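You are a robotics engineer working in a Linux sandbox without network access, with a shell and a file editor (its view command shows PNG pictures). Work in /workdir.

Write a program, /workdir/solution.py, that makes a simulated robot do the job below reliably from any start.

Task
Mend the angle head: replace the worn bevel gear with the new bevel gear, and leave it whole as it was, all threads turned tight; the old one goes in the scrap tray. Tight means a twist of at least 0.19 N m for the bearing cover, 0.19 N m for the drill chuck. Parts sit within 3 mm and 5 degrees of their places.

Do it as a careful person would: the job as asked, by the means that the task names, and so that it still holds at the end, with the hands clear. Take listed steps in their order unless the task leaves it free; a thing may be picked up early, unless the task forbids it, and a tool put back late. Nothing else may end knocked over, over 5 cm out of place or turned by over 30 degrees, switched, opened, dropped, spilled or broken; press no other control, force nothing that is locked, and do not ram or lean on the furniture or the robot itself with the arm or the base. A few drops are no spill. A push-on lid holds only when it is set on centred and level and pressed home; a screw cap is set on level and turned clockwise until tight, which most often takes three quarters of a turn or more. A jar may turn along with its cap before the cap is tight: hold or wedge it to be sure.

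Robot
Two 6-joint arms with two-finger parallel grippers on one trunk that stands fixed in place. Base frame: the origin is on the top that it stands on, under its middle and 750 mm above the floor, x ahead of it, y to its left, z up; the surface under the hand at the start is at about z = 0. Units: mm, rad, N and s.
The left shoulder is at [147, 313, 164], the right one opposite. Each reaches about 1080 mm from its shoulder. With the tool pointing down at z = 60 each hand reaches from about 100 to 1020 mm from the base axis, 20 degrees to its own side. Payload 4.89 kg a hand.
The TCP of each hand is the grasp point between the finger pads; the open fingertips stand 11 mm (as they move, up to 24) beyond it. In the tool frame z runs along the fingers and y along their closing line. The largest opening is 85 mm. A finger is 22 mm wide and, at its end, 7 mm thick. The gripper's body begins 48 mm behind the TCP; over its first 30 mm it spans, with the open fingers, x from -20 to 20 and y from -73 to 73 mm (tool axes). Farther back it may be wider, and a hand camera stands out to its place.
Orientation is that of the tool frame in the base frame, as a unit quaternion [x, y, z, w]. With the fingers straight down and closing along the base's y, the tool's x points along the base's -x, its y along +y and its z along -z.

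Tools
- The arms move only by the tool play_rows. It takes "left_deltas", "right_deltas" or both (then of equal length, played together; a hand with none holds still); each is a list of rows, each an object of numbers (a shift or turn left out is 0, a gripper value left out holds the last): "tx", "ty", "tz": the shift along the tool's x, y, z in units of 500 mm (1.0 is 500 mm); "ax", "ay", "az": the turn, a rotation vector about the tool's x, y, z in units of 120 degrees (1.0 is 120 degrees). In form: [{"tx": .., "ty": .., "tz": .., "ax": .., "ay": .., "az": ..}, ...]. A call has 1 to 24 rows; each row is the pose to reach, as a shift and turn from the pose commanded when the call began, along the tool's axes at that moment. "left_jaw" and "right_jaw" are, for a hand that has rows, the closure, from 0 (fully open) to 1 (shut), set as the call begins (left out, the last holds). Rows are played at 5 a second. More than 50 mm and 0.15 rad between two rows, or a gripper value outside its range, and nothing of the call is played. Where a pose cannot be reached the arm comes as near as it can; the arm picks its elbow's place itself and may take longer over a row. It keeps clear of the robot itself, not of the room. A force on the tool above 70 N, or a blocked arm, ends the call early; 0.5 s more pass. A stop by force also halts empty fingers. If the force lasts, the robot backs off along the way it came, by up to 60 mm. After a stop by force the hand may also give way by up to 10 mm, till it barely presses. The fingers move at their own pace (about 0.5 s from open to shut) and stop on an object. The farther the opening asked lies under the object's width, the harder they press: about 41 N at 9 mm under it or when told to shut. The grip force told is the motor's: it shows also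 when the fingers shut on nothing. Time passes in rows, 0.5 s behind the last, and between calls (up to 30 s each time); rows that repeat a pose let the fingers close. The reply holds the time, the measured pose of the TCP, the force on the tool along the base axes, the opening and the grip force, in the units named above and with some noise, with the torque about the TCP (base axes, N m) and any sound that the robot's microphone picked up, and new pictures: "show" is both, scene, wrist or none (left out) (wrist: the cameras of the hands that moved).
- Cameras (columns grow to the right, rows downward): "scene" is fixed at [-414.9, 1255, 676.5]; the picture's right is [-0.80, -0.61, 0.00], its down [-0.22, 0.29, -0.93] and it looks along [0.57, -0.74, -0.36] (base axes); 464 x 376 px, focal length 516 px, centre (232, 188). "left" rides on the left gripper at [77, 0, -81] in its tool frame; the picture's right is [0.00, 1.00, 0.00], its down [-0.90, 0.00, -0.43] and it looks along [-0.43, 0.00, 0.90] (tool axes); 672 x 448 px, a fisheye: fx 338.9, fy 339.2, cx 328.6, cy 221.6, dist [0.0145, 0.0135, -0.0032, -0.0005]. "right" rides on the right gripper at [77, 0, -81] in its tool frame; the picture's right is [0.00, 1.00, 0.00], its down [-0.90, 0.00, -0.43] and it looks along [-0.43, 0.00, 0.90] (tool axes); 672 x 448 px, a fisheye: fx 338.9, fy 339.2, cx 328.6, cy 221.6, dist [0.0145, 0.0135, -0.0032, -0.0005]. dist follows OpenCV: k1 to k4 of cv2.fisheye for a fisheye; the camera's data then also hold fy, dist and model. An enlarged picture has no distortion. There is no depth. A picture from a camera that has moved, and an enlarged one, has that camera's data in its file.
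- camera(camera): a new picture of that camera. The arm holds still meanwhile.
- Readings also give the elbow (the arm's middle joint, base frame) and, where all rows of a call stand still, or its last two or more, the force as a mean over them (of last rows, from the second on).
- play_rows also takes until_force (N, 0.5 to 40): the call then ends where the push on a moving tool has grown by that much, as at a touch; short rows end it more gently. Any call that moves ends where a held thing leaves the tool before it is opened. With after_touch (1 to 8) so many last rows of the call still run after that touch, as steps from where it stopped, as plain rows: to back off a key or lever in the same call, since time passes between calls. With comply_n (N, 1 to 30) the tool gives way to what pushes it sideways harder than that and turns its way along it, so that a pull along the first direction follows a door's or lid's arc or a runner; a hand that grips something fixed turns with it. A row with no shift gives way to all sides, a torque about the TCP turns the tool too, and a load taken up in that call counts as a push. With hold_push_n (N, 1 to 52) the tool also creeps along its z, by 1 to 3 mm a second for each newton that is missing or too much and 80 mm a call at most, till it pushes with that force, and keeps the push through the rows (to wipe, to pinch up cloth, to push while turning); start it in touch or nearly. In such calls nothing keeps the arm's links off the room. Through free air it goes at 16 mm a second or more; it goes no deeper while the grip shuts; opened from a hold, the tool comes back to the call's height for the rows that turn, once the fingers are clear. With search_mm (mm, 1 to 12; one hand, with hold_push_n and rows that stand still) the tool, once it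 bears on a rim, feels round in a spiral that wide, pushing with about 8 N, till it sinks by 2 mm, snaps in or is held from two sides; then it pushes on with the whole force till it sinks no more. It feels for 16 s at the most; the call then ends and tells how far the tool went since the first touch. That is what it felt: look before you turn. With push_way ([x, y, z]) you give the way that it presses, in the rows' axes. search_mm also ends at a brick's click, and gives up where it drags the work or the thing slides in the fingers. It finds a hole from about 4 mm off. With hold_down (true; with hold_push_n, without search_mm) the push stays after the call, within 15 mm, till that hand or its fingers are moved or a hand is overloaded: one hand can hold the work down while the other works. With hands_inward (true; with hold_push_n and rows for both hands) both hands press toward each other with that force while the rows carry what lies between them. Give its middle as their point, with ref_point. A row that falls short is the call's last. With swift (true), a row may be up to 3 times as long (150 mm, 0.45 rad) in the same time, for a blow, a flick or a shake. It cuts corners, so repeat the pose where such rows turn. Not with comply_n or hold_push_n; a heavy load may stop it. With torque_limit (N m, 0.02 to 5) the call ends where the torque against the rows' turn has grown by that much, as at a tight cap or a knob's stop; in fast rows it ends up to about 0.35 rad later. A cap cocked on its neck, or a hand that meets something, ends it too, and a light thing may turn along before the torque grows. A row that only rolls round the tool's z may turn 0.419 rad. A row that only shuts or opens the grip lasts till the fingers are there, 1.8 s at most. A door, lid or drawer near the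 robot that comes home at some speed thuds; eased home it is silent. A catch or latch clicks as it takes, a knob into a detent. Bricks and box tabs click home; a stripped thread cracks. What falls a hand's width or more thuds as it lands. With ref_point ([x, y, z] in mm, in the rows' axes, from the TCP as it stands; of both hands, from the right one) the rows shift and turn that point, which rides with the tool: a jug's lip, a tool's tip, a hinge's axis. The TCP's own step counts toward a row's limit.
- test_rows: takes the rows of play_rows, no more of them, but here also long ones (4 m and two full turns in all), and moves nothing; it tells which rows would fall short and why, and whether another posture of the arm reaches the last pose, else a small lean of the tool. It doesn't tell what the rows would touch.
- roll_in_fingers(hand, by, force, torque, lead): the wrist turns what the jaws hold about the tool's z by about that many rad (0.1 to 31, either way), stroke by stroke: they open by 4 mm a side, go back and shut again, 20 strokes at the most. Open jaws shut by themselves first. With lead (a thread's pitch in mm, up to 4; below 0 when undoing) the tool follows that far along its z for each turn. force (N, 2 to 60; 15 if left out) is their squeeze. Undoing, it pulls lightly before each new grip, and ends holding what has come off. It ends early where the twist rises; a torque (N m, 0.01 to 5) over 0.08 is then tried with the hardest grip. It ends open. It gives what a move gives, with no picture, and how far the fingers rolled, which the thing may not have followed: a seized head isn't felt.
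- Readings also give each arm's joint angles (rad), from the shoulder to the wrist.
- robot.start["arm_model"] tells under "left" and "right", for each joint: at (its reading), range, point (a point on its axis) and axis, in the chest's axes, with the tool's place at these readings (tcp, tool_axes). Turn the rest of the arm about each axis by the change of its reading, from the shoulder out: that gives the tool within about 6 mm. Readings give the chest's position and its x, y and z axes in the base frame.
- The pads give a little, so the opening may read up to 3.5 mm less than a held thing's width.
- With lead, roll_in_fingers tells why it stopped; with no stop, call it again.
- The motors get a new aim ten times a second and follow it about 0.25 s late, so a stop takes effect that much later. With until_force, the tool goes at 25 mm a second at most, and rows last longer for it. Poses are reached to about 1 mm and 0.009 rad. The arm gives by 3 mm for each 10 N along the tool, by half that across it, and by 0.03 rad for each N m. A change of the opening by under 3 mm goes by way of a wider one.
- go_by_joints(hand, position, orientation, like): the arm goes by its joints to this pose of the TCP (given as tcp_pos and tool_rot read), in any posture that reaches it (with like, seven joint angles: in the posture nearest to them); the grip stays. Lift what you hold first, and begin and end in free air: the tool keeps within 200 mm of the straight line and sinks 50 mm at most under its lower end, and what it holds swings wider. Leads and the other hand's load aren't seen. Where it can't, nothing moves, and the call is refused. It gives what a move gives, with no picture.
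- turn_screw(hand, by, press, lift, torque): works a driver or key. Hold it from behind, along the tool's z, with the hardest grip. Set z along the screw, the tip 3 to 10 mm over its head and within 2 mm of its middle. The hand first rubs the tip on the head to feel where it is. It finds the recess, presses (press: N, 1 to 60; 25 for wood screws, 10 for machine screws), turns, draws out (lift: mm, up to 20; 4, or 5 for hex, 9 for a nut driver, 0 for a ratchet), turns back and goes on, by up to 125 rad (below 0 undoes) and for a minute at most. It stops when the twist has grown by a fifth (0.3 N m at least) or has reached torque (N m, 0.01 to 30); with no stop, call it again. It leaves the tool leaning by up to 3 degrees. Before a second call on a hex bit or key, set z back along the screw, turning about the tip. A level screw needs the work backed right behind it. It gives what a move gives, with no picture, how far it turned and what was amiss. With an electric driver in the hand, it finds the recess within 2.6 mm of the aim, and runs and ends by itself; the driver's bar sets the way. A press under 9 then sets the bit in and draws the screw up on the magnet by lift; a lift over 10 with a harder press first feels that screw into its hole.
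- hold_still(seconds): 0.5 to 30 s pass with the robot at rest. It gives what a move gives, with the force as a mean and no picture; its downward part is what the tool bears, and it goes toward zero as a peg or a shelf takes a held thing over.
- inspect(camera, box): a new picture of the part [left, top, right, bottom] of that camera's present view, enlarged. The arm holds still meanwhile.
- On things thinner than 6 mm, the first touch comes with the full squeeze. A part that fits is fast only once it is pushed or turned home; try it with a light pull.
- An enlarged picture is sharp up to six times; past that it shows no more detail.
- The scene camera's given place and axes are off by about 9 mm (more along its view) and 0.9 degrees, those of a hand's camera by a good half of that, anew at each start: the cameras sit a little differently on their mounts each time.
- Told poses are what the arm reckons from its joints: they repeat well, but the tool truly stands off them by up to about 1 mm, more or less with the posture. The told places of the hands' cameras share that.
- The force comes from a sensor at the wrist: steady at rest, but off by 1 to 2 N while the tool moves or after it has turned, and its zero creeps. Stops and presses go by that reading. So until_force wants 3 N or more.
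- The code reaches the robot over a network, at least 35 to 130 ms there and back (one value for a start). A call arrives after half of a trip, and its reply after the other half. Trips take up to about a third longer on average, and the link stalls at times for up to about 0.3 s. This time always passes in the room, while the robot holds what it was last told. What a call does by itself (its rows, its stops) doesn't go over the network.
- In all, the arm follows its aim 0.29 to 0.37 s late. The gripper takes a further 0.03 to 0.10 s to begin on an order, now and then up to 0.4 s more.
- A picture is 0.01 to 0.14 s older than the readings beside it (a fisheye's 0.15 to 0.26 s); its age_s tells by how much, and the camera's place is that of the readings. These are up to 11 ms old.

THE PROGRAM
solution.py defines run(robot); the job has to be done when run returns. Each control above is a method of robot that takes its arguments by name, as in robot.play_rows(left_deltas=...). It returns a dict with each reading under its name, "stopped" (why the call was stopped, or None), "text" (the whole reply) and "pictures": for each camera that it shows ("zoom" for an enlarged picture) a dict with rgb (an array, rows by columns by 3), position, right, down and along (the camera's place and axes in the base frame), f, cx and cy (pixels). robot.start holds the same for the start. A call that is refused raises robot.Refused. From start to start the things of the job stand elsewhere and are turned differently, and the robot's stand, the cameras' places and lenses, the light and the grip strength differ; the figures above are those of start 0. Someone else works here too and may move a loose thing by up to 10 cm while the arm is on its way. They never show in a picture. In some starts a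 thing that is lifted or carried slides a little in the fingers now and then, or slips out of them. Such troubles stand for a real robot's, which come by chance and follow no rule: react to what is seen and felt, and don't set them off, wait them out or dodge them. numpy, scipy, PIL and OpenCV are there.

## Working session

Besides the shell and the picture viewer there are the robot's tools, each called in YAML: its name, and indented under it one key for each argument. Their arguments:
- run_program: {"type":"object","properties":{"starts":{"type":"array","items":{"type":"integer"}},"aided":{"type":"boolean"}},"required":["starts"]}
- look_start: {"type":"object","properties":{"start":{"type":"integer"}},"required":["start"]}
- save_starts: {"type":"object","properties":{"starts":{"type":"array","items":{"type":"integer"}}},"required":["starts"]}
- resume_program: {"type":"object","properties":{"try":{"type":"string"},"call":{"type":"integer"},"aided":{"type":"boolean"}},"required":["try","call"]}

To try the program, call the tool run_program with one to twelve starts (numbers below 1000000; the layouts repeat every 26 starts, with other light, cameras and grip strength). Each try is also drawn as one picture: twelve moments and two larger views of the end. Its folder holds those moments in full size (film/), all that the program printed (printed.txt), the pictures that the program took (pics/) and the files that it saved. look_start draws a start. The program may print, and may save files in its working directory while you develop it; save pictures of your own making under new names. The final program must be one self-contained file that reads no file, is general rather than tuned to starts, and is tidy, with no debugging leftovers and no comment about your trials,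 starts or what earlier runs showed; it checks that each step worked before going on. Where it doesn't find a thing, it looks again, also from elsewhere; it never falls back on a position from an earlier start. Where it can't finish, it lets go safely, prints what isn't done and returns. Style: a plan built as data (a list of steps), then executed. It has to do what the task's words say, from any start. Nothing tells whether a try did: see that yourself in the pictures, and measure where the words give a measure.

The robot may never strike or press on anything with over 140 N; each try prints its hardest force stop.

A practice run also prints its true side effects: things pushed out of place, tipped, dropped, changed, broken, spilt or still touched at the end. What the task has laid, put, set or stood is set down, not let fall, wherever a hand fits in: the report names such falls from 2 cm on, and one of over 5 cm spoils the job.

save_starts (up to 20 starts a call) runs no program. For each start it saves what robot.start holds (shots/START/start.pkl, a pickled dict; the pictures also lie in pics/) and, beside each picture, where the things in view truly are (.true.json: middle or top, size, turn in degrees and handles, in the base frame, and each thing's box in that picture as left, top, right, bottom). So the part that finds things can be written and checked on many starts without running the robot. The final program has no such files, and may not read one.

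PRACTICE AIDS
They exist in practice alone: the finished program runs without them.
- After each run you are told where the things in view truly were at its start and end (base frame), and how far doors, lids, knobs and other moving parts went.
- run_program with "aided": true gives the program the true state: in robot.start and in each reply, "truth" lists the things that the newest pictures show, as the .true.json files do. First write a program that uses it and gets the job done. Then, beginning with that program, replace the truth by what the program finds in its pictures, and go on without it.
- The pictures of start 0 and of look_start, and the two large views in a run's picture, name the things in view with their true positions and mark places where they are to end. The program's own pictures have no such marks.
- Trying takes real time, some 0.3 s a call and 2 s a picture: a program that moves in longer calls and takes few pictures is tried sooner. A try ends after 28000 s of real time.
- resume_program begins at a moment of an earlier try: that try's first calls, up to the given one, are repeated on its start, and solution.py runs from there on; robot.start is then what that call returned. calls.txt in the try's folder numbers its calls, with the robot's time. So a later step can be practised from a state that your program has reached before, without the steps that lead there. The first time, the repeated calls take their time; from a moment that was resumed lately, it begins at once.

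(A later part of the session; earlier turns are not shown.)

View /workdir/runs/039_start581/film.png

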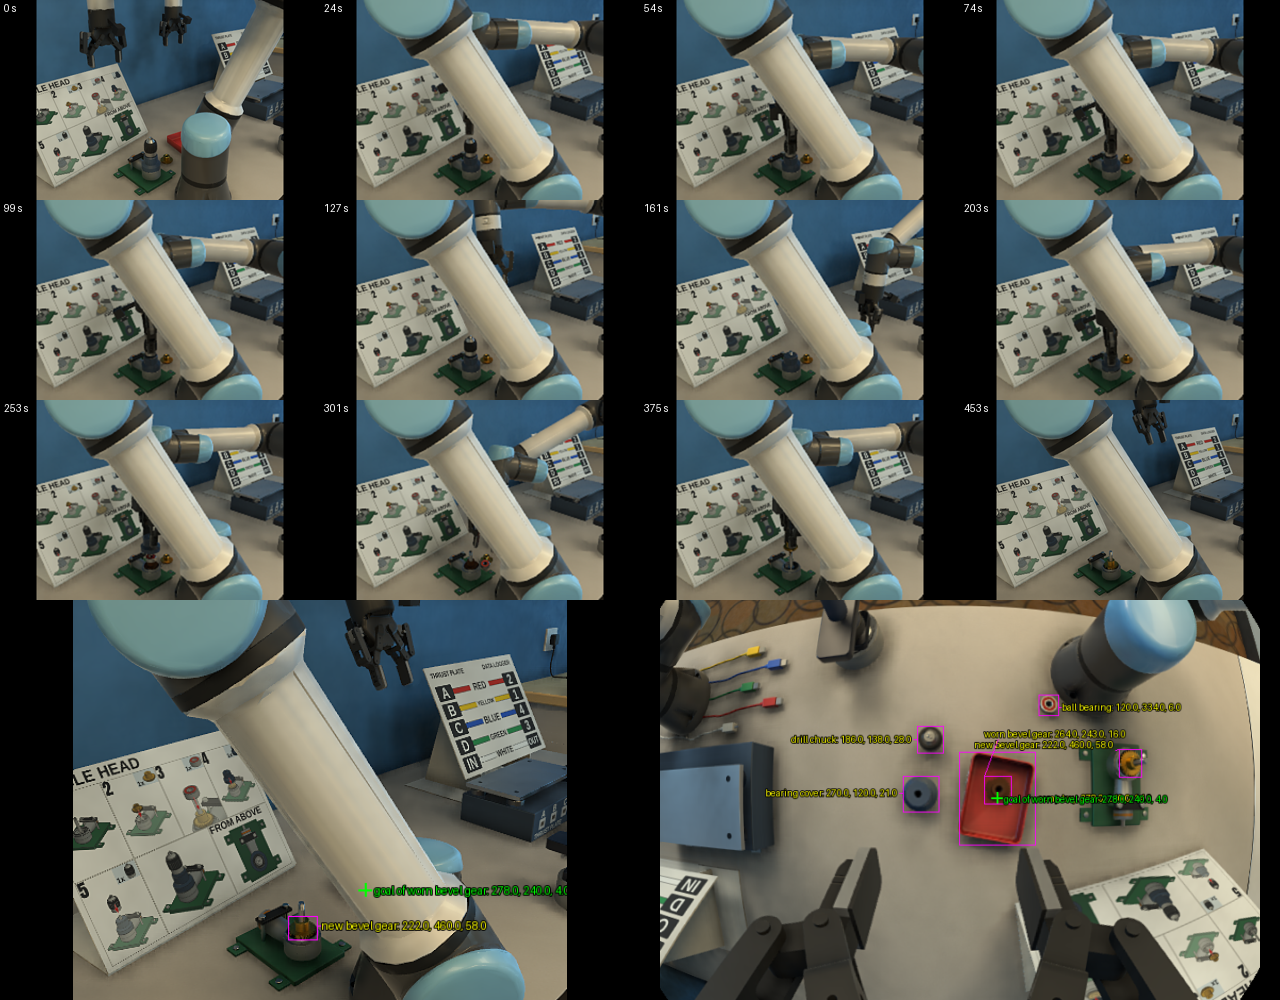

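```bash
cd /workdir; ls src dev; cat dev/build.sh; ls runs/039_start581 runs/039_start581/pics | head -120; tail -70 runs/039_start581/calls.txt | cut -c1-200
```

```text
dev:
audit.py
build.sh
c1.py
drags.py
drops.py
e1.py
e2.py
e3.py
e4.py
e5.py
e6.py
ed.py
fake.py
harness.py
ihset.py
last.py
lib0.py
mont.py
off.py
pm.py
pr.sh
rect.py
solution_v1_clean.txt
solution_v4_clean.txt
solution_v5_clean.txt
src_v1
src_v2
src_v3
src_v5
survey.py
t1.py
t2.py
t3.py
t4.py
tchart.py
tgear.py
thead.py
thold.py
tih.py
tlay.py
tloc.py
tsight.py
util.py
x_drag.py
x_drop.py
x_drop2.py
x_few.py
x_lay.py
x_peek.py
x_probe.py
x_short.py
x_twist.py

src:
10_geom.py
15_robot.py
20_shape.py
30_vision.py
40_bench.py
50_arm.py
55_turn.py
60_job.py
70_plan.py
#!/bin/bash
# build.sh [extra files]: solution + harness + extras;  build.sh clean: the solution alone
cd /workdir
if [ "$1" = clean ]; then cat src/*.py > solution.py; else cat src/*.py dev/harness.py "$@" > solution.py; fi
python3 -m py_compile solution.py && wc -l solution.py; rm -rf __pycache__
mkdir -p /tmp/imp && cd /tmp/imp && python3 -c "import runpy; runpy.run_path('/workdir/solution.py'); print('imports')"
runs/039_start581:
calls.txt
film
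film.png
pics
printed.txt
solution.py

runs/039_start581/pics:
000_left.json
000_left.png
000_right.json
000_right.png
000_scene.json
000_scene.png
010_right.json
010_right.png
013_right.json
013_right.png
016_zoom.json
016_zoom.png
024_zoom.json
024_zoom.png
027_zoom.json
027_zoom.png
031_zoom.json
031_zoom.png
034_right.json
034_right.png
035_zoom.json
035_zoom.png
100_right.json
100_right.png
101_zoom.json
101_zoom.png
104_zoom.json
104_zoom.png
115_zoom.json
115_zoom.png
122_zoom.json
122_zoom.png
168_right.json
168_right.png
169_zoom.json
169_zoom.png
173_zoom.json
173_zoom.png
183_zoom.json
183_zoom.png
189_zoom.json
189_zoom.png
193_right.json
193_right.png
194_zoom.json
194_zoom.png
197_zoom.json
197_zoom.png
211_right.json
211_right.png
212_zoom.json
212_zoom.png
216_zoom.json
216_zoom.png
227_zoom.json
227_zoom.png
234_zoom.json
234_zoom.png
237_right.json
237_right.png
238_right.json
238_right.png
239_zoom.json
239_zoom.png
242_zoom.json
242_zoom.png
252_zoom.json
252_zoom.png
258_zoom.json
258_zoom.png
262_right.json
262_right.png
263_right.json
263_right.png
264_zoom.json
264_zoom.png
267_zoom.json
267_zoom.png
276_zoom.json
276_zoom.png
282_zoom.json
282_zoom.png
285_right.json
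285_right.png
286_zoom.json
286_zoom.png
287_zoom.json
287_zoom.png
290_zoom.json
290_zoom.png
301_right.json
301_right.png
302_zoom.json
302_zoom.png
303_zoom.json
303_zoom.png
304_zoom.json
304_zoom.png
307_right.json
307_right.png
308_zoom.json
308_zoom.png
309_zoom.json
309_zoom.png
313_right.json
313_right.png
314_zoom.json
314_zoom.png
315_zoom.json
315_zoom.png
318_right.json
230 363.1 s inspect
231 363.5 s test_rows
232 364.7 s play_rows
233 367.8 s play_rows
234 368.9 s play_rows
235 370.4 s play_rows
236 371.4 s play_rows
237 371.6 s test_rows
238 373.5 s play_rows
239 373.6 s inspect
240 375.1 s play_rows
241 379.0 s play_rows
242 380.7 s play_rows
243 382.3 s play_rows
244 382.4 s inspect
245 382.6 s test_rows
246 385.9 s play_rows
247 386.2 s camera
248 386.5 s inspect
249 388.8 s inspect
250 389.2 s test_rows
251 392.5 s play_rows
252 392.6 s inspect
253 393.1 s test_rows
254 394.0 s play_rows
255 397.5 s play_rows
256 398.7 s play_rows
257 399.9 s play_rows
258 401.0 s play_rows
259 402.7 s play_rows
260 402.9 s test_rows
261 406.2 s play_rows
262 406.3 s camera
263 406.6 s inspect
264 409.0 s inspect
265 410.8 s inspect
266 413.5 s play_rows
267 414.4 s play_rows
268 414.5 s camera
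269 414.8 s inspect
270 417.2 s inspect
271 420.0 s play_rows
272 421.0 s play_rows
273 421.1 s camera
274 421.4 s inspect
275 423.8 s inspect
276 426.6 s play_rows
277 427.5 s play_rows
278 427.6 s camera
279 427.9 s inspect
280 430.0 s inspect
281 432.6 s play_rows
282 433.5 s play_rows
283 433.6 s camera
284 433.9 s inspect
285 435.9 s inspect
286 438.5 s play_rows
287 439.4 s play_rows
288 439.5 s camera
289 439.8 s inspect
290 441.9 s inspect
291 444.5 s play_rows
292 445.4 s play_rows
293 445.6 s camera
294 445.9 s inspect
295 448.2 s inspect
296 450.8 s play_rows
297 451.8 s play_rows
298 451.9 s test_rows
299 452.8 s play_rows
```

```bash
cd /workdir; sed -n 1,520p solution.py
```

```text
"""Mend the angle head: swap the worn bevel gear for the new one and close the head again.

The left arm is folded out of the way and the right arm does the work. Its hand camera finds
the parts by colour and measures them by fitting their outlines. The job is the list PLAN at
the end of this file; every step checks its own result and is tried again after a setback.
"""
import functools
import itertools
import math
from dataclasses import dataclass

import cv2
import numpy as np
from scipy import ndimage
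from scipy.spatial.transform import Rotation


class Setback(Exception):
    """A step went wrong in a way that a fresh look and another go may mend."""


# ---------------------------------------------------------------------------- poses (4 x 4, mm)

def frame(axes=np.eye(3), origin=(0, 0, 0)):
    pose = np.eye(4)
    pose[:3, :3], pose[:3, 3] = axes, origin
    return pose


def shift(x=0.0, y=0.0, z=0.0):
    return frame(origin=(x, y, z))


def turn(x=0.0, y=0.0, z=0.0):
    return frame(cv2.Rodrigues(np.array([x, y, z], float))[0])


def nudge(six):
    return shift(*six[:3]) @ turn(*six[3:])


def inverse(pose):
    return frame(pose[:3, :3].T, -pose[:3, 3] @ pose[:3, :3])


def carry(pose, points):
    return np.asarray(points, float) @ pose[:3, :3].T + pose[:3, 3]


def about(point, motion):
    """The motion, made round a point instead of round the origin."""
    return shift(*point) @ motion @ shift(*-np.asarray(point, float))


def rotvec(pose):
    return Rotation.from_matrix(pose[:3, :3]).as_rotvec()


def lean(pose):
    """Angle between the pose's z and straight up."""
    return math.acos(np.clip(pose[2, 2], -1, 1))


def gap(a, b):
    return float(np.linalg.norm(np.subtract(a, b)))


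def unit(vectors):
    return vectors / (np.linalg.norm(vectors, axis=-1, keepdims=True) + 1e-12)


def wrap(angle):
    return (angle + math.pi) % math.tau - math.pi


# ---------------------------------------------------------------------------- the right arm's build

UPPER_ARM, FOREARM, SIDESTEP, WRIST_LINK, HAND_LENGTH = 425, 392, 133, 100, 242
SHOULDER, LEFT_BASE = np.array([60.0, -420.0, 164.0]), np.array([60.0, 420.0])
FULL_STRETCH, EASY_STRETCH, FULL_ROLL = 814, 802, 2.95
PAD = 11                         # half the width of a finger
PALM = ((-20, 20), (-63, 63), (-90, -48))
GRIPPER_BODY = ((-38, 38), (-40, 40), (-200, -75))
CAMERA_BODY = ((38, 98), (-23, 23), (-120, -72))


def stance(point, heading, tilt):
    """The hand pointing down with its camera toward the heading, then leant to that side."""
    return shift(*point) @ turn(z=heading) @ turn(x=math.pi) @ turn(y=-tilt)


def fingertip(opening):
    """How far the fingertips stand beyond the TCP."""
    return float(np.interp(opening, [0, 21, 30, 42, 56, 70, 85], [24, 23.8, 23.3, 22, 19.6, 16, 11]))


def finger_boxes(opening):
    """Ranges along the tool's x, y and z of boxes that hold the fingers."""
    tip, half = fingertip(opening), opening / 2
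    one = [((-PAD, PAD), (half, half + 8), (tip - 38, tip)),
           ((-PAD, PAD), (half + 7, half + 14), (tip - 45, tip - 16)),
           ((-19, 19), (half + 3, half + 31), (tip - 75, tip - 42))]
    return one + [(x, (-y[1], -y[0]), z) for x, y, z in one]


@functools.lru_cache
def hand_skin(opening):
    """Points all over the fingers, the gripper's body and the camera, in the tool's frame."""
    boxes = finger_boxes(opening) + [PALM, GRIPPER_BODY, CAMERA_BODY]
    points = []
    for box in boxes:
        spacing = 9 if box[2][1] > -60 else 16
        axes = [np.linspace(a, b, 1 + math.ceil((b - a) / spacing)) for a, b in box]
        grid = np.array(list(itertools.product(*axes)))
        points.append(grid[(grid[..., None] == np.array(box)).any((1, 2))])
    return np.vstack(points)


class Posture:
    """Where the arm's joints are for given TCP points and finger directions (any number)."""

    def __init__(self, point, along):
        self.knuckle = point - HAND_LENGTH * along
        x, y, _ = (self.knuckle - SHOULDER).T
        swing = np.arctan2(y, x) - np.arcsin(np.minimum(SIDESTEP / np.hypot(x, y), 1))
        self.side = np.stack([-np.sin(swing), np.cos(swing), 0 * swing], -1)
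        self.link = unit(np.cross(self.side, along))
        self.across = np.cross(along, self.link)
        self.wrist = self.knuckle + WRIST_LINK * self.link - SIDESTEP * self.side
        self.stretch = np.linalg.norm(self.wrist - SHOULDER, axis=-1)

    @classmethod
    def of(cls, poses):
        posture = cls(poses[..., :3, 3], poses[..., :3, 2])
        posture.roll = np.arctan2(np.sum(poses[..., :3, 0] * posture.across, -1),
                                  np.sum(poses[..., :3, 0] * posture.link, -1))
        posture.possible = ((posture.stretch < FULL_STRETCH) & (posture.stretch > 250)
                            & (np.abs(posture.roll) < FULL_ROLL)
                            & (np.abs(np.sum(poses[..., :3, 2] * posture.side, -1)) < 0.8))
        return posture

    def skin(self):
        """Points under the wrist, the forearm and the elbow; each stands for a 50 mm disc."""
        line, stretch = unit(self.wrist - SHOULDER), self.stretch[:, None]
        ahead = (stretch ** 2 + UPPER_ARM ** 2 - FOREARM ** 2) / (2 * stretch)
        elbow = (SHOULDER + ahead * line
                 + np.sqrt(np.maximum(UPPER_ARM ** 2 - ahead ** 2, 0)) * np.cross(line, self.side))
        balls = [self.knuckle, self.knuckle + 1.25 * WRIST_LINK * self.link, elbow + 150 * self.side,
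                 self.wrist + 65 * self.side, *np.linspace(self.wrist, elbow, 6)]
        ball = (37, 37, 64) * unit(np.array(list(itertools.product((-1, 0, 1), (-1, 0, 1), (-1, 0)))))
        return (np.stack(balls, 1)[:, :, None] + ball).reshape(len(elbow), -1, 3)


def eased(pose):
    """The pose, leant about its TCP just so far that the arm reaches it with ease."""
    for _ in range(45):
        posture = Posture.of(pose)
        if posture.stretch < EASY_STRETCH:
            break
        pose = about(pose[:3, 3], turn(*-0.02 * posture.side)) @ pose
    return pose


def between(start, end, stride, swing=0.125):
    """Poses from start (left out) to end, in a straight line and within the last joint's range."""
    first, last = Posture.of(start).roll, Posture.of(end).roll
    count = max(1, math.ceil(gap(start[:3, 3], end[:3, 3]) / stride), int(abs(last - first) / swing))
    while True:
        poses = np.linspace(start, end, count + 1)
        along, roll = unit(poses[:, :3, 2]), np.linspace(first, last, count + 1)[:, None]
        posture = Posture(poses[:, :3, 3], along)
        camera_side = np.cos(roll) * posture.link + np.sin(roll) * posture.across
        poses[:, :3, :3] = np.stack([camera_side, np.cross(along, camera_side), along], -1)
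        if np.linalg.norm(np.diff(poses[:, :3, :3], axis=0), axis=(1, 2)).max() < swing * math.sqrt(2):
            return poses[1:]
        count += 1


# ---------------------------------------------------------------------------- the parts

class Shape:
    """A solid of revolution. Each (radius, height, coloured) ends one band of its surface."""

    def __init__(self, colour, profile):
        self.colour = colour
        self.r, self.z, coloured = np.array(profile, float).T
        self.z = self.z + 1e-3 * np.arange(len(self.z))
        self.coloured = coloured[1:] > 0
        self.radius, self.height = self.r.max(), self.z.max()
        self.middle = np.array([0, 0, self.height / 2])
        self.skin = self.rings(self.r, self.z, 16)[0]
        knots = np.arange(0, len(self.r) - 0.9, 0.25), np.arange(len(self.r))
        self.fine_skin = self.rings(np.interp(*knots, self.r), np.interp(*knots, self.z), 48)[0]
        self.bands = np.array([self.skin[i:i + 32] for i in range(0, len(self.skin) - 16, 16)])

    @staticmethod
    def rings(radii, heights, count):
        """Points and tangents of circles round the axis."""
        angle = np.tile(np.arange(count) * math.tau / count, len(radii))
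        r, z = np.repeat(radii, count), np.repeat(heights, count)
        return (np.c_[r * np.cos(angle), r * np.sin(angle), z],
                np.c_[-np.sin(angle), np.cos(angle), 0 * z])

    def cast(self, eye, rays):
        """For unit rays from the eye: whether each meets a coloured band first, and how far off."""
        slope = np.diff(self.r) / np.diff(self.z)
        at_eye = self.r[:-1] + slope * (eye[2] - self.z[:-1])
        dz = rays[:, 2:]
        a = 1 - dz ** 2 * (1 + slope ** 2)
        b = rays[:, :2] @ eye[:2, None] - at_eye * slope * dz
        square = b * b - a * (eye[:2] @ eye[:2] - at_eye ** 2)
        reach = np.full(a.shape, np.inf)
        for sign in (-1, 1):
            t = (-b + sign * np.sqrt(np.abs(square))) / (a + 1e-12)
            z = eye[2] + t * dz
            hit = (square >= 0) & ((z - self.z[:-1]) * (z - self.z[1:]) <= 0)
            reach = np.minimum(reach, np.where(hit, t, np.inf))
        nearest = reach.min(1)
        return self.coloured[reach.argmin(1)] & np.isfinite(nearest), nearest

    def outline(self, eye):
        """Points that bound the coloured area as the eye sees it, and their outward directions."""
        points, tangents = self.rings(self.r, self.z, 90)
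        dr, dz = np.diff(self.r), np.diff(self.z)
        band = np.repeat(np.arange(len(dz)), np.abs(dz).astype(int))
        share = (np.arange(len(band)) * 0.618) % 1
        r, z = self.r[band] + share * dr[band], self.z[band] + share * dz[band]
        cosine = (r + (eye[2] - z) * dr[band] / dz[band]) / (np.hypot(*eye[:2]) + 1e-9)
        for side in (-1, 1):
            angle = math.atan2(eye[1], eye[0]) + side * np.arccos(np.clip(cosine, -1, 1))
            c, s = np.cos(angle), np.sin(angle)
            points = np.r_[points, np.c_[r * c, r * s, z]]
            tangents = np.r_[tangents, np.c_[dr[band] * c, dr[band] * s, dz[band]]]
        sight = points - eye
        across = unit(np.cross(sight, tangents))
        (one, near_one), (other, near_other) = (
            self.cast(eye, unit(sight + side * across)) for side in (0.06, -0.06))
        in_front = np.minimum(near_one, near_other) > np.linalg.norm(sight, axis=1) - 3
        keep = (one != other) & in_front
        return points[keep], (across * np.where(one, -1, 1)[:, None])[keep]


@dataclass(frozen=True)
class Grip:
    """A way to hold a part across its axis."""
    width: float
    height: float                # where on the axis the pads bear
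    bite: float                  # how far the fingertips reach past that point
    floor: float = -math.inf     # the fingers must stay above this height of the part

    @property
    def slants(self):
        return range(-105, 106, 5) if self.floor > 0 else range(-175, 181, 5)

    def hand(self, slant):
        """The hand's pose in the part's frame, with the fingers so many degrees off the axis."""
        slant = math.radians(slant)
        aside = float(np.clip(15 * slant, -5, 5)) if self.floor > 0 else 0.0
        corner = self.bite * math.cos(slant) + (PAD - abs(aside)) * abs(math.sin(slant))
        return (shift(z=max(self.height, self.floor + corner)) @ stance((0, 0, 0), 0, slant)
                @ shift(-aside, 0, self.bite - fingertip(self.width)))


@dataclass(frozen=True, eq=False)
class Part:
    name: str
    shape: Shape
    grips: tuple                 # the first is the one for work on the spindle
    seat: float                  # height of its foot in the closed head
    rests: tuple                 # the leans at which it can lie
    rights: float                # let go at a lean under this, it settles on its foot
    pitch: float = 0.0
    thread: float = 0.0          # how far it rises till it is off its thread

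    def nearest_rest(self, angle):
        return min(self.rests, key=lambda rest: abs(rest - angle))


GEAR_PROFILE = [(5.5, 0, 1), (12.5, 0, 1), (20.4, 7, 1), (20.7, 10, 1), (10.75, 10.5, 1),
                (10.75, 23, 1), (5.5, 23, 1), (5.5, 0, 0)]
CHUCK_PROFILE = [(0, 0, 0), (16, 0, 0), (16, 12.7, 0), (17.9, 13.3, 1), (18.8, 17.2, 1),
                 (18.8, 32.7, 1), (17.9, 35.5, 1), (15.9, 42.2, 1), (12.5, 42.2, 1),
                 (8.2, 50.2, 0), (4.5, 50.2, 0), (4, 54.7, 0), (0, 54.7, 0)]
COVER_PROFILE = [(0, 0, 1), (27.7, 0, 1), (27.85, 13, 1), (19.7, 19.9, 1), (19.85, 39.5, 1),
                 (18.15, 41.5, 1), (5.5, 41.5, 1), (5.5, 1, 0), (0, 1, 0)]
BEARING_PROFILE = [(0, 0, 0), (7.8, 0, 0), (12.4, 0, 1), (15, 0, 0), (15, 12, 0), (12.4, 12.3, 0),
                   (7.8, 12.3, 1), (0, 12, 0)]
BEARING_RIM = Shape("steel", [(0, 0, 0), (15, 0, 0), (15, 12.3, 1), (0, 12.3, 0)])
GEAR_GRIPS = (Grip(21.5, 16, 4, floor=12.3), Grip(41, 8.5, 6))

CHUCK = Part("drill chuck", Shape("black", CHUCK_PROFILE), (Grip(37, 25, 11), Grip(37, 25, 4)),
             seat=89, rests=(0, math.pi / 2), rights=0.2, pitch=1.0, thread=4.0)
COVER = Part("bearing cover", Shape("blue", COVER_PROFILE),
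             (Grip(40, 28, 8, floor=21), Grip(55.5, 7, 10), Grip(40, 34, 4, floor=30)),
             seat=45, rests=(0, 1.86, math.pi), rights=0.6, pitch=1.5, thread=4.4)
BEARING = Part("ball bearing", Shape("red", BEARING_PROFILE),
               (Grip(30, 5, 4, floor=1.8), Grip(30, 9, 2.5, floor=7.2)),
               seat=69, rests=(0, math.pi / 2), rights=0.9)
WORN_GEAR = Part("worn bevel gear", Shape("rust", GEAR_PROFILE), GEAR_GRIPS,
                 seat=46, rests=(0, 2.19, math.pi), rights=1.25)
NEW_GEAR = Part("new bevel gear", Shape("brass", GEAR_PROFILE), GEAR_GRIPS,
                seat=46, rests=(0, 2.19, math.pi), rights=1.25)

SPINDLE_TOP, PLATE_TOP, TRAY_FLOOR, TRAY_RIM = 100, 10, 4, 28
HEAD_DRUMS = [(30, 52), (6, SPINDLE_TOP)]                  # radius, top
HEAD_BLOCKS = [(-41, 105, 51, PLATE_TOP),                  # back, front, half width, top
               (-34, -7, 73, 8), (72, 99, 73, 8),          # the plate's lugs
               (0, 93, 20, 48), (0, 108, 5, 33),           # the neck and its shaft
               (57, 76, 32, 56)]                           # the clamp


# ---------------------------------------------------------------------------- seeing

def ramp(values, low, high):
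    return np.clip((values - low) / (high - low), 0, 1)


def disc(size):
    return cv2.getStructuringElement(cv2.MORPH_ELLIPSE, (size, size))


def colour_shares(level):
    """How much each pixel looks like each colour of the job, from its logarithmic levels."""
    warm, yellow = level[..., 0] - level[..., 1], level[..., 1] - level[..., 2]
    shares = {
        "red": ramp(np.minimum(warm - yellow, warm), 0.2, 0.6),
        "green": ramp(np.minimum(-warm, 2.4 * yellow), 0.15, 0.35),
        "blue": ramp(np.minimum(-yellow, 0.03 - warm), 0.07, 0.2),
        "brass": ramp(np.minimum(yellow - warm, 0.35 + 1.5 * warm), 0.15, 0.5),
        "rust": ramp(np.minimum(warm, yellow), 0.1, 0.3) * ramp(np.abs(warm - yellow), 0.45, 0.25),
    }
    plain = ramp(np.ptp(level, axis=-1), 0.75, 0.45) * ramp(shares["blue"] + shares["green"], 1, 0)
    shares["black"] = plain * ramp(level.max(-1), -0.45, -1.2)
    shares["steel"] = ramp(shares["red"] + shares["rust"], 1, 0)
    return shares


class View:
    """A picture of the hand camera, with the bench's colour taken as grey."""

    def __init__(self, picture, mount, grey):
        self.lens = picture
        self.told = frame(np.c_[picture["right"], picture["down"], picture["along"]],
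                          picture["position"])
        self.pose = self.told @ mount
        smooth = cv2.GaussianBlur(picture["rgb"].astype(np.float32), (0, 0), 0.8)
        self.level = np.log((smooth + 4) / (grey + 4)).astype(np.float32)
        self.shares = colour_shares(self.level)
        self.clear = np.ones(smooth.shape[:2], np.float32)

    def hide(self, corners):
        """Mark what a solid with these corners covers."""
        cv2.fillConvexPoly(self.clear, cv2.convexHull(self.project(corners).astype(np.int32)), 0)

    def fill_teeth(self, colour, distance):
        """Close the gaps between a gear's teeth, so that its outline is round."""
        size = int(5 * self.lens["f"] / distance) | 1
        self.shares[colour] = cv2.morphologyEx(self.shares[colour], cv2.MORPH_CLOSE, disc(size))

    def project(self, points):
        return project(self.lens, self.pose, points)

    def sample(self, image, points):
        """Values of an image of this view at a two-dimensional array of points."""
        return cv2.remap(image, self.project(points).astype(np.float32), None, cv2.INTER_LINEAR)

    def edges(self, shape, pose, reach):
        """Edges within reach of the outline: the outline's points, the normals of the planes
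        through the camera that their edges lie in, and how many points were in sight."""
        eye = carry(inverse(pose), self.pose[:3, 3])
        points, outward = shape.outline(eye)
        if not len(points):
            return points, outward, 0
        offsets = np.arange(-reach - 0.6, reach + 0.65, 0.1)
        lines = carry(pose, points[:, None] + outward[:, None] * offsets[:, None])
        blur = max(2.0, 12 * gap(eye, shape.middle) / self.lens["f"])
        fall, step = (-2.5 * blur * ndimage.gaussian_filter1d(self.sample(image, lines), blur, 1, 1)
                      for image in (self.shares[shape.colour], self.level))
        clear = ndimage.minimum_filter1d(self.sample(self.clear, lines), 11) > 0.99
        strength = clear * (fall + (reach < 3) * 0.6 * np.tanh(np.linalg.norm(step, axis=-1) / 0.6))
        best = np.arange(len(points)), (strength * np.exp(-(offsets / reach) ** 2)).argmax(1)
        in_sight = clear[:, len(offsets) // 2]
        found = in_sight & (strength[best] > 0.2)
        edge = carry(inverse(self.pose), lines[best])
        outward = outward @ (inverse(self.pose) @ pose)[:3, :3].T
        return points[found], unit(np.cross(edge, np.cross(outward, edge)))[found], in_sight.sum()

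    def match(self, shape, pose, reach):
        """Slide a part over the bench to where its coloured area and that area's edges match the
        picture best. Gives the pose, its merit, and the contrast between the area and its border."""
        eye, middle = self.pose[:3, 3], carry(pose, shape.middle)
        right = unit(np.cross(self.pose[:3, 1], middle - eye))
        down = unit(np.cross(middle - eye, right))
        steps = np.arange(-40 - reach, 41 + reach)
        screen = middle + steps[:, None, None] * down + steps[:, None] * right
        rays = unit(screen[reach:reach + 81, reach:reach + 81].reshape(-1, 3) - eye) @ pose[:3, :3]
        area = shape.cast(carry(inverse(pose), eye), rays)[0].reshape(81, 81).astype(np.float32)
        border = cv2.dilate(area, disc(5)) - area
        clear = self.sample(self.clear, screen)
        share = clear * self.sample(self.shares[shape.colour], screen)
        inside, around = (overlap(share, zone) / np.maximum(overlap(clear, zone), 0.6 * zone.sum() + 20)
                          for zone in (area, border))
        contrast = inside - 1.5 * around
        edges, outline = edge_field(self.sample(self.level, screen)), edge_field(area[..., None])
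        merit = 0.5 * contrast + overlap(edges, outline / np.sum(outline ** 2 + 1e-4))
        row, column = np.unravel_index(merit.argmax(), merit.shape)
        ray = screen[row + 40, column + 40] - eye
        return (shift(*(eye + ray * (middle[2] - eye[2]) / ray[2] - middle)) @ pose,
                merit[row, column], contrast[row, column])


def overlap(image, pattern):
    """For each place of the pattern in the image, the sum of their products."""
    return cv2.matchTemplate(image, pattern, cv2.TM_CCORR)


def edge_field(image):
    """At each sharp edge of an image a unit vector at twice the edge's angle; little elsewhere."""
    dx, dy = (cv2.Scharr(image, -1, *order).reshape(image.shape) / 32 for order in ((1, 0), (0, 1)))
    field = np.dstack([np.mean(dx * dx - dy * dy, -1), np.mean(2 * dx * dy, -1)])
    return field / (np.linalg.norm(field, axis=-1, keepdims=True) + 0.01)


def project(lens, camera, points):
    seen = carry(inverse(camera), points)
    if "dist" in lens:
        aside = np.hypot(seen[..., :1], seen[..., 1:2]) + 1e-9
        angle = np.minimum(np.arctan2(aside, seen[..., 2:]), 1.5)
        scale = angle * np.polyval([*lens["dist"][::-1], 1], angle ** 2) / aside
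    else:
        scale = 1 / np.maximum(seen[..., 2:], 1)
    return seen[..., :2] * scale * [lens["f"], lens.get("fy", lens["f"])] + [lens["cx"], lens["cy"]]


def misfit(edges, part_in_camera):
    points, planes, _ = edges
    return np.sum(carry(part_in_camera, points) * planes, axis=1)


def solve(residuals, x, scale):
    """Robust least squares that also keeps each unknown near zero, give or take one."""
    for _ in range(4):
        errors = residuals(x)
        slopes = np.array([(residuals(x + step) - errors) * 1e4 for step in np.eye(len(x)) / 1e4])
        weighed = slopes / (1 + (errors / scale) ** 2)
        x = x - np.linalg.solve(weighed @ slopes.T + np.eye(len(x)) / 4, weighed @ errors + x / 4)
    return x


def fit(shape, views, pose, ways, reaches=(4, 2, 1, 0.7)):
    """Refine a part's pose on its outline. Each of the ways is a likely error: a shift and a
    turn, in the part's axes and about its middle. Gives the pose and a score from 0 to 1."""
    def moved(x):
        return pose @ about(shape.middle, nudge(x @ ways))

    def residuals(x):
        placed = moved(x)
        return np.concatenate([misfit(e, inverse(v.pose) @ placed) for e, v in zip(edges, views)])

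    x = np.zeros(len(ways))
    for reach in reaches:
        edges = [view.edges(shape, moved(x), reach) for view in views]
        x = solve(residuals, x, reach / 4)
    outlined = np.sum(np.abs(residuals(x)) < 0.45) / max(sum(count for *_, count in edges), 40)
    contrast = np.mean([view.match(shape, moved(x), 0)[2] for view in views])
    return moved(x), float(outlined * ramp(contrast, 0.05, 0.3))


def calibrate(views, chuck):
    """From views of the closed head and the chuck's rough pose: how the camera truly sits on its
    mount, the chuck's pose, and the share of its outline that fits."""
    spread = np.array([4, 4, 8, 0.01, 0.01, 0.01, 10, 10, 0.03])
    seen = [(CHUCK.shape, np.eye(4)), (COVER.shape, shift(z=COVER.seat - CHUCK.seat))]

    def unknowns(x):
        return nudge((x * spread)[:6]), shift(*(x * spread)[6:]) @ chuck

    def residuals(x):
        mount, pose = unknowns(x)
        return np.concatenate([misfit(e, inverse(view.told @ mount) @ pose @ below)
                               for view, below, e in edges])

    edges = []
    for view in views:
        alone = fit(CHUCK.shape, [view], view.match(CHUCK.shape, chuck, 32)[0], 8 * np.eye(3, 6))[0]
        edges.append((view, np.eye(4), view.edges(CHUCK.shape, alone, 1)))
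    x = solve(residuals, np.zeros(9), 10)
    for reach in (2, 1, 0.7):
        mount, pose = unknowns(x)
        for view in views:
            view.pose = view.told @ mount
        edges = [(view, below, view.edges(shape, pose @ below, reach))
                 for view in views for shape, below in seen]
        x = solve(residuals, x, reach / 4)
    return *unknowns(x), np.sum(np.abs(residuals(x)) < 0.45) / max(sum(e[2] for *_, e in edges), 40)


def best(fits):
    return max(fits, key=lambda found: found[1])


def best_fit(shape, views, starts, ways):
    """The best fit from any of the starting poses; the first good one will do."""
    fits = []
    for start, reaches in itertools.product(starts, [(1.5, 0.7), (4, 2, 1, 0.7)]):
        fits.append(fit(shape, views, start, ways, reaches))
        if fits[-1][1] > 0.92:
            break
    return best(fits)


def fit_held(shape, view, expected):
    """A held part's pose and the score. It may well have slid down a little, but it seldom swings;
    one view tells these apart poorly, so the less likely poses have to fit better."""
    def tries(angle, ways, doubt):
        for slide in (0, 3, 6, 10):
            start = shift(z=-slide) @ expected @ about(shape.middle, turn(y=angle))
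            pose, score = best_fit(shape, [view], [start], ways)
            moved = gap(carry(pose, shape.middle), carry(expected, shape.middle))
            yield pose, score - doubt - 0.01 * moved
```

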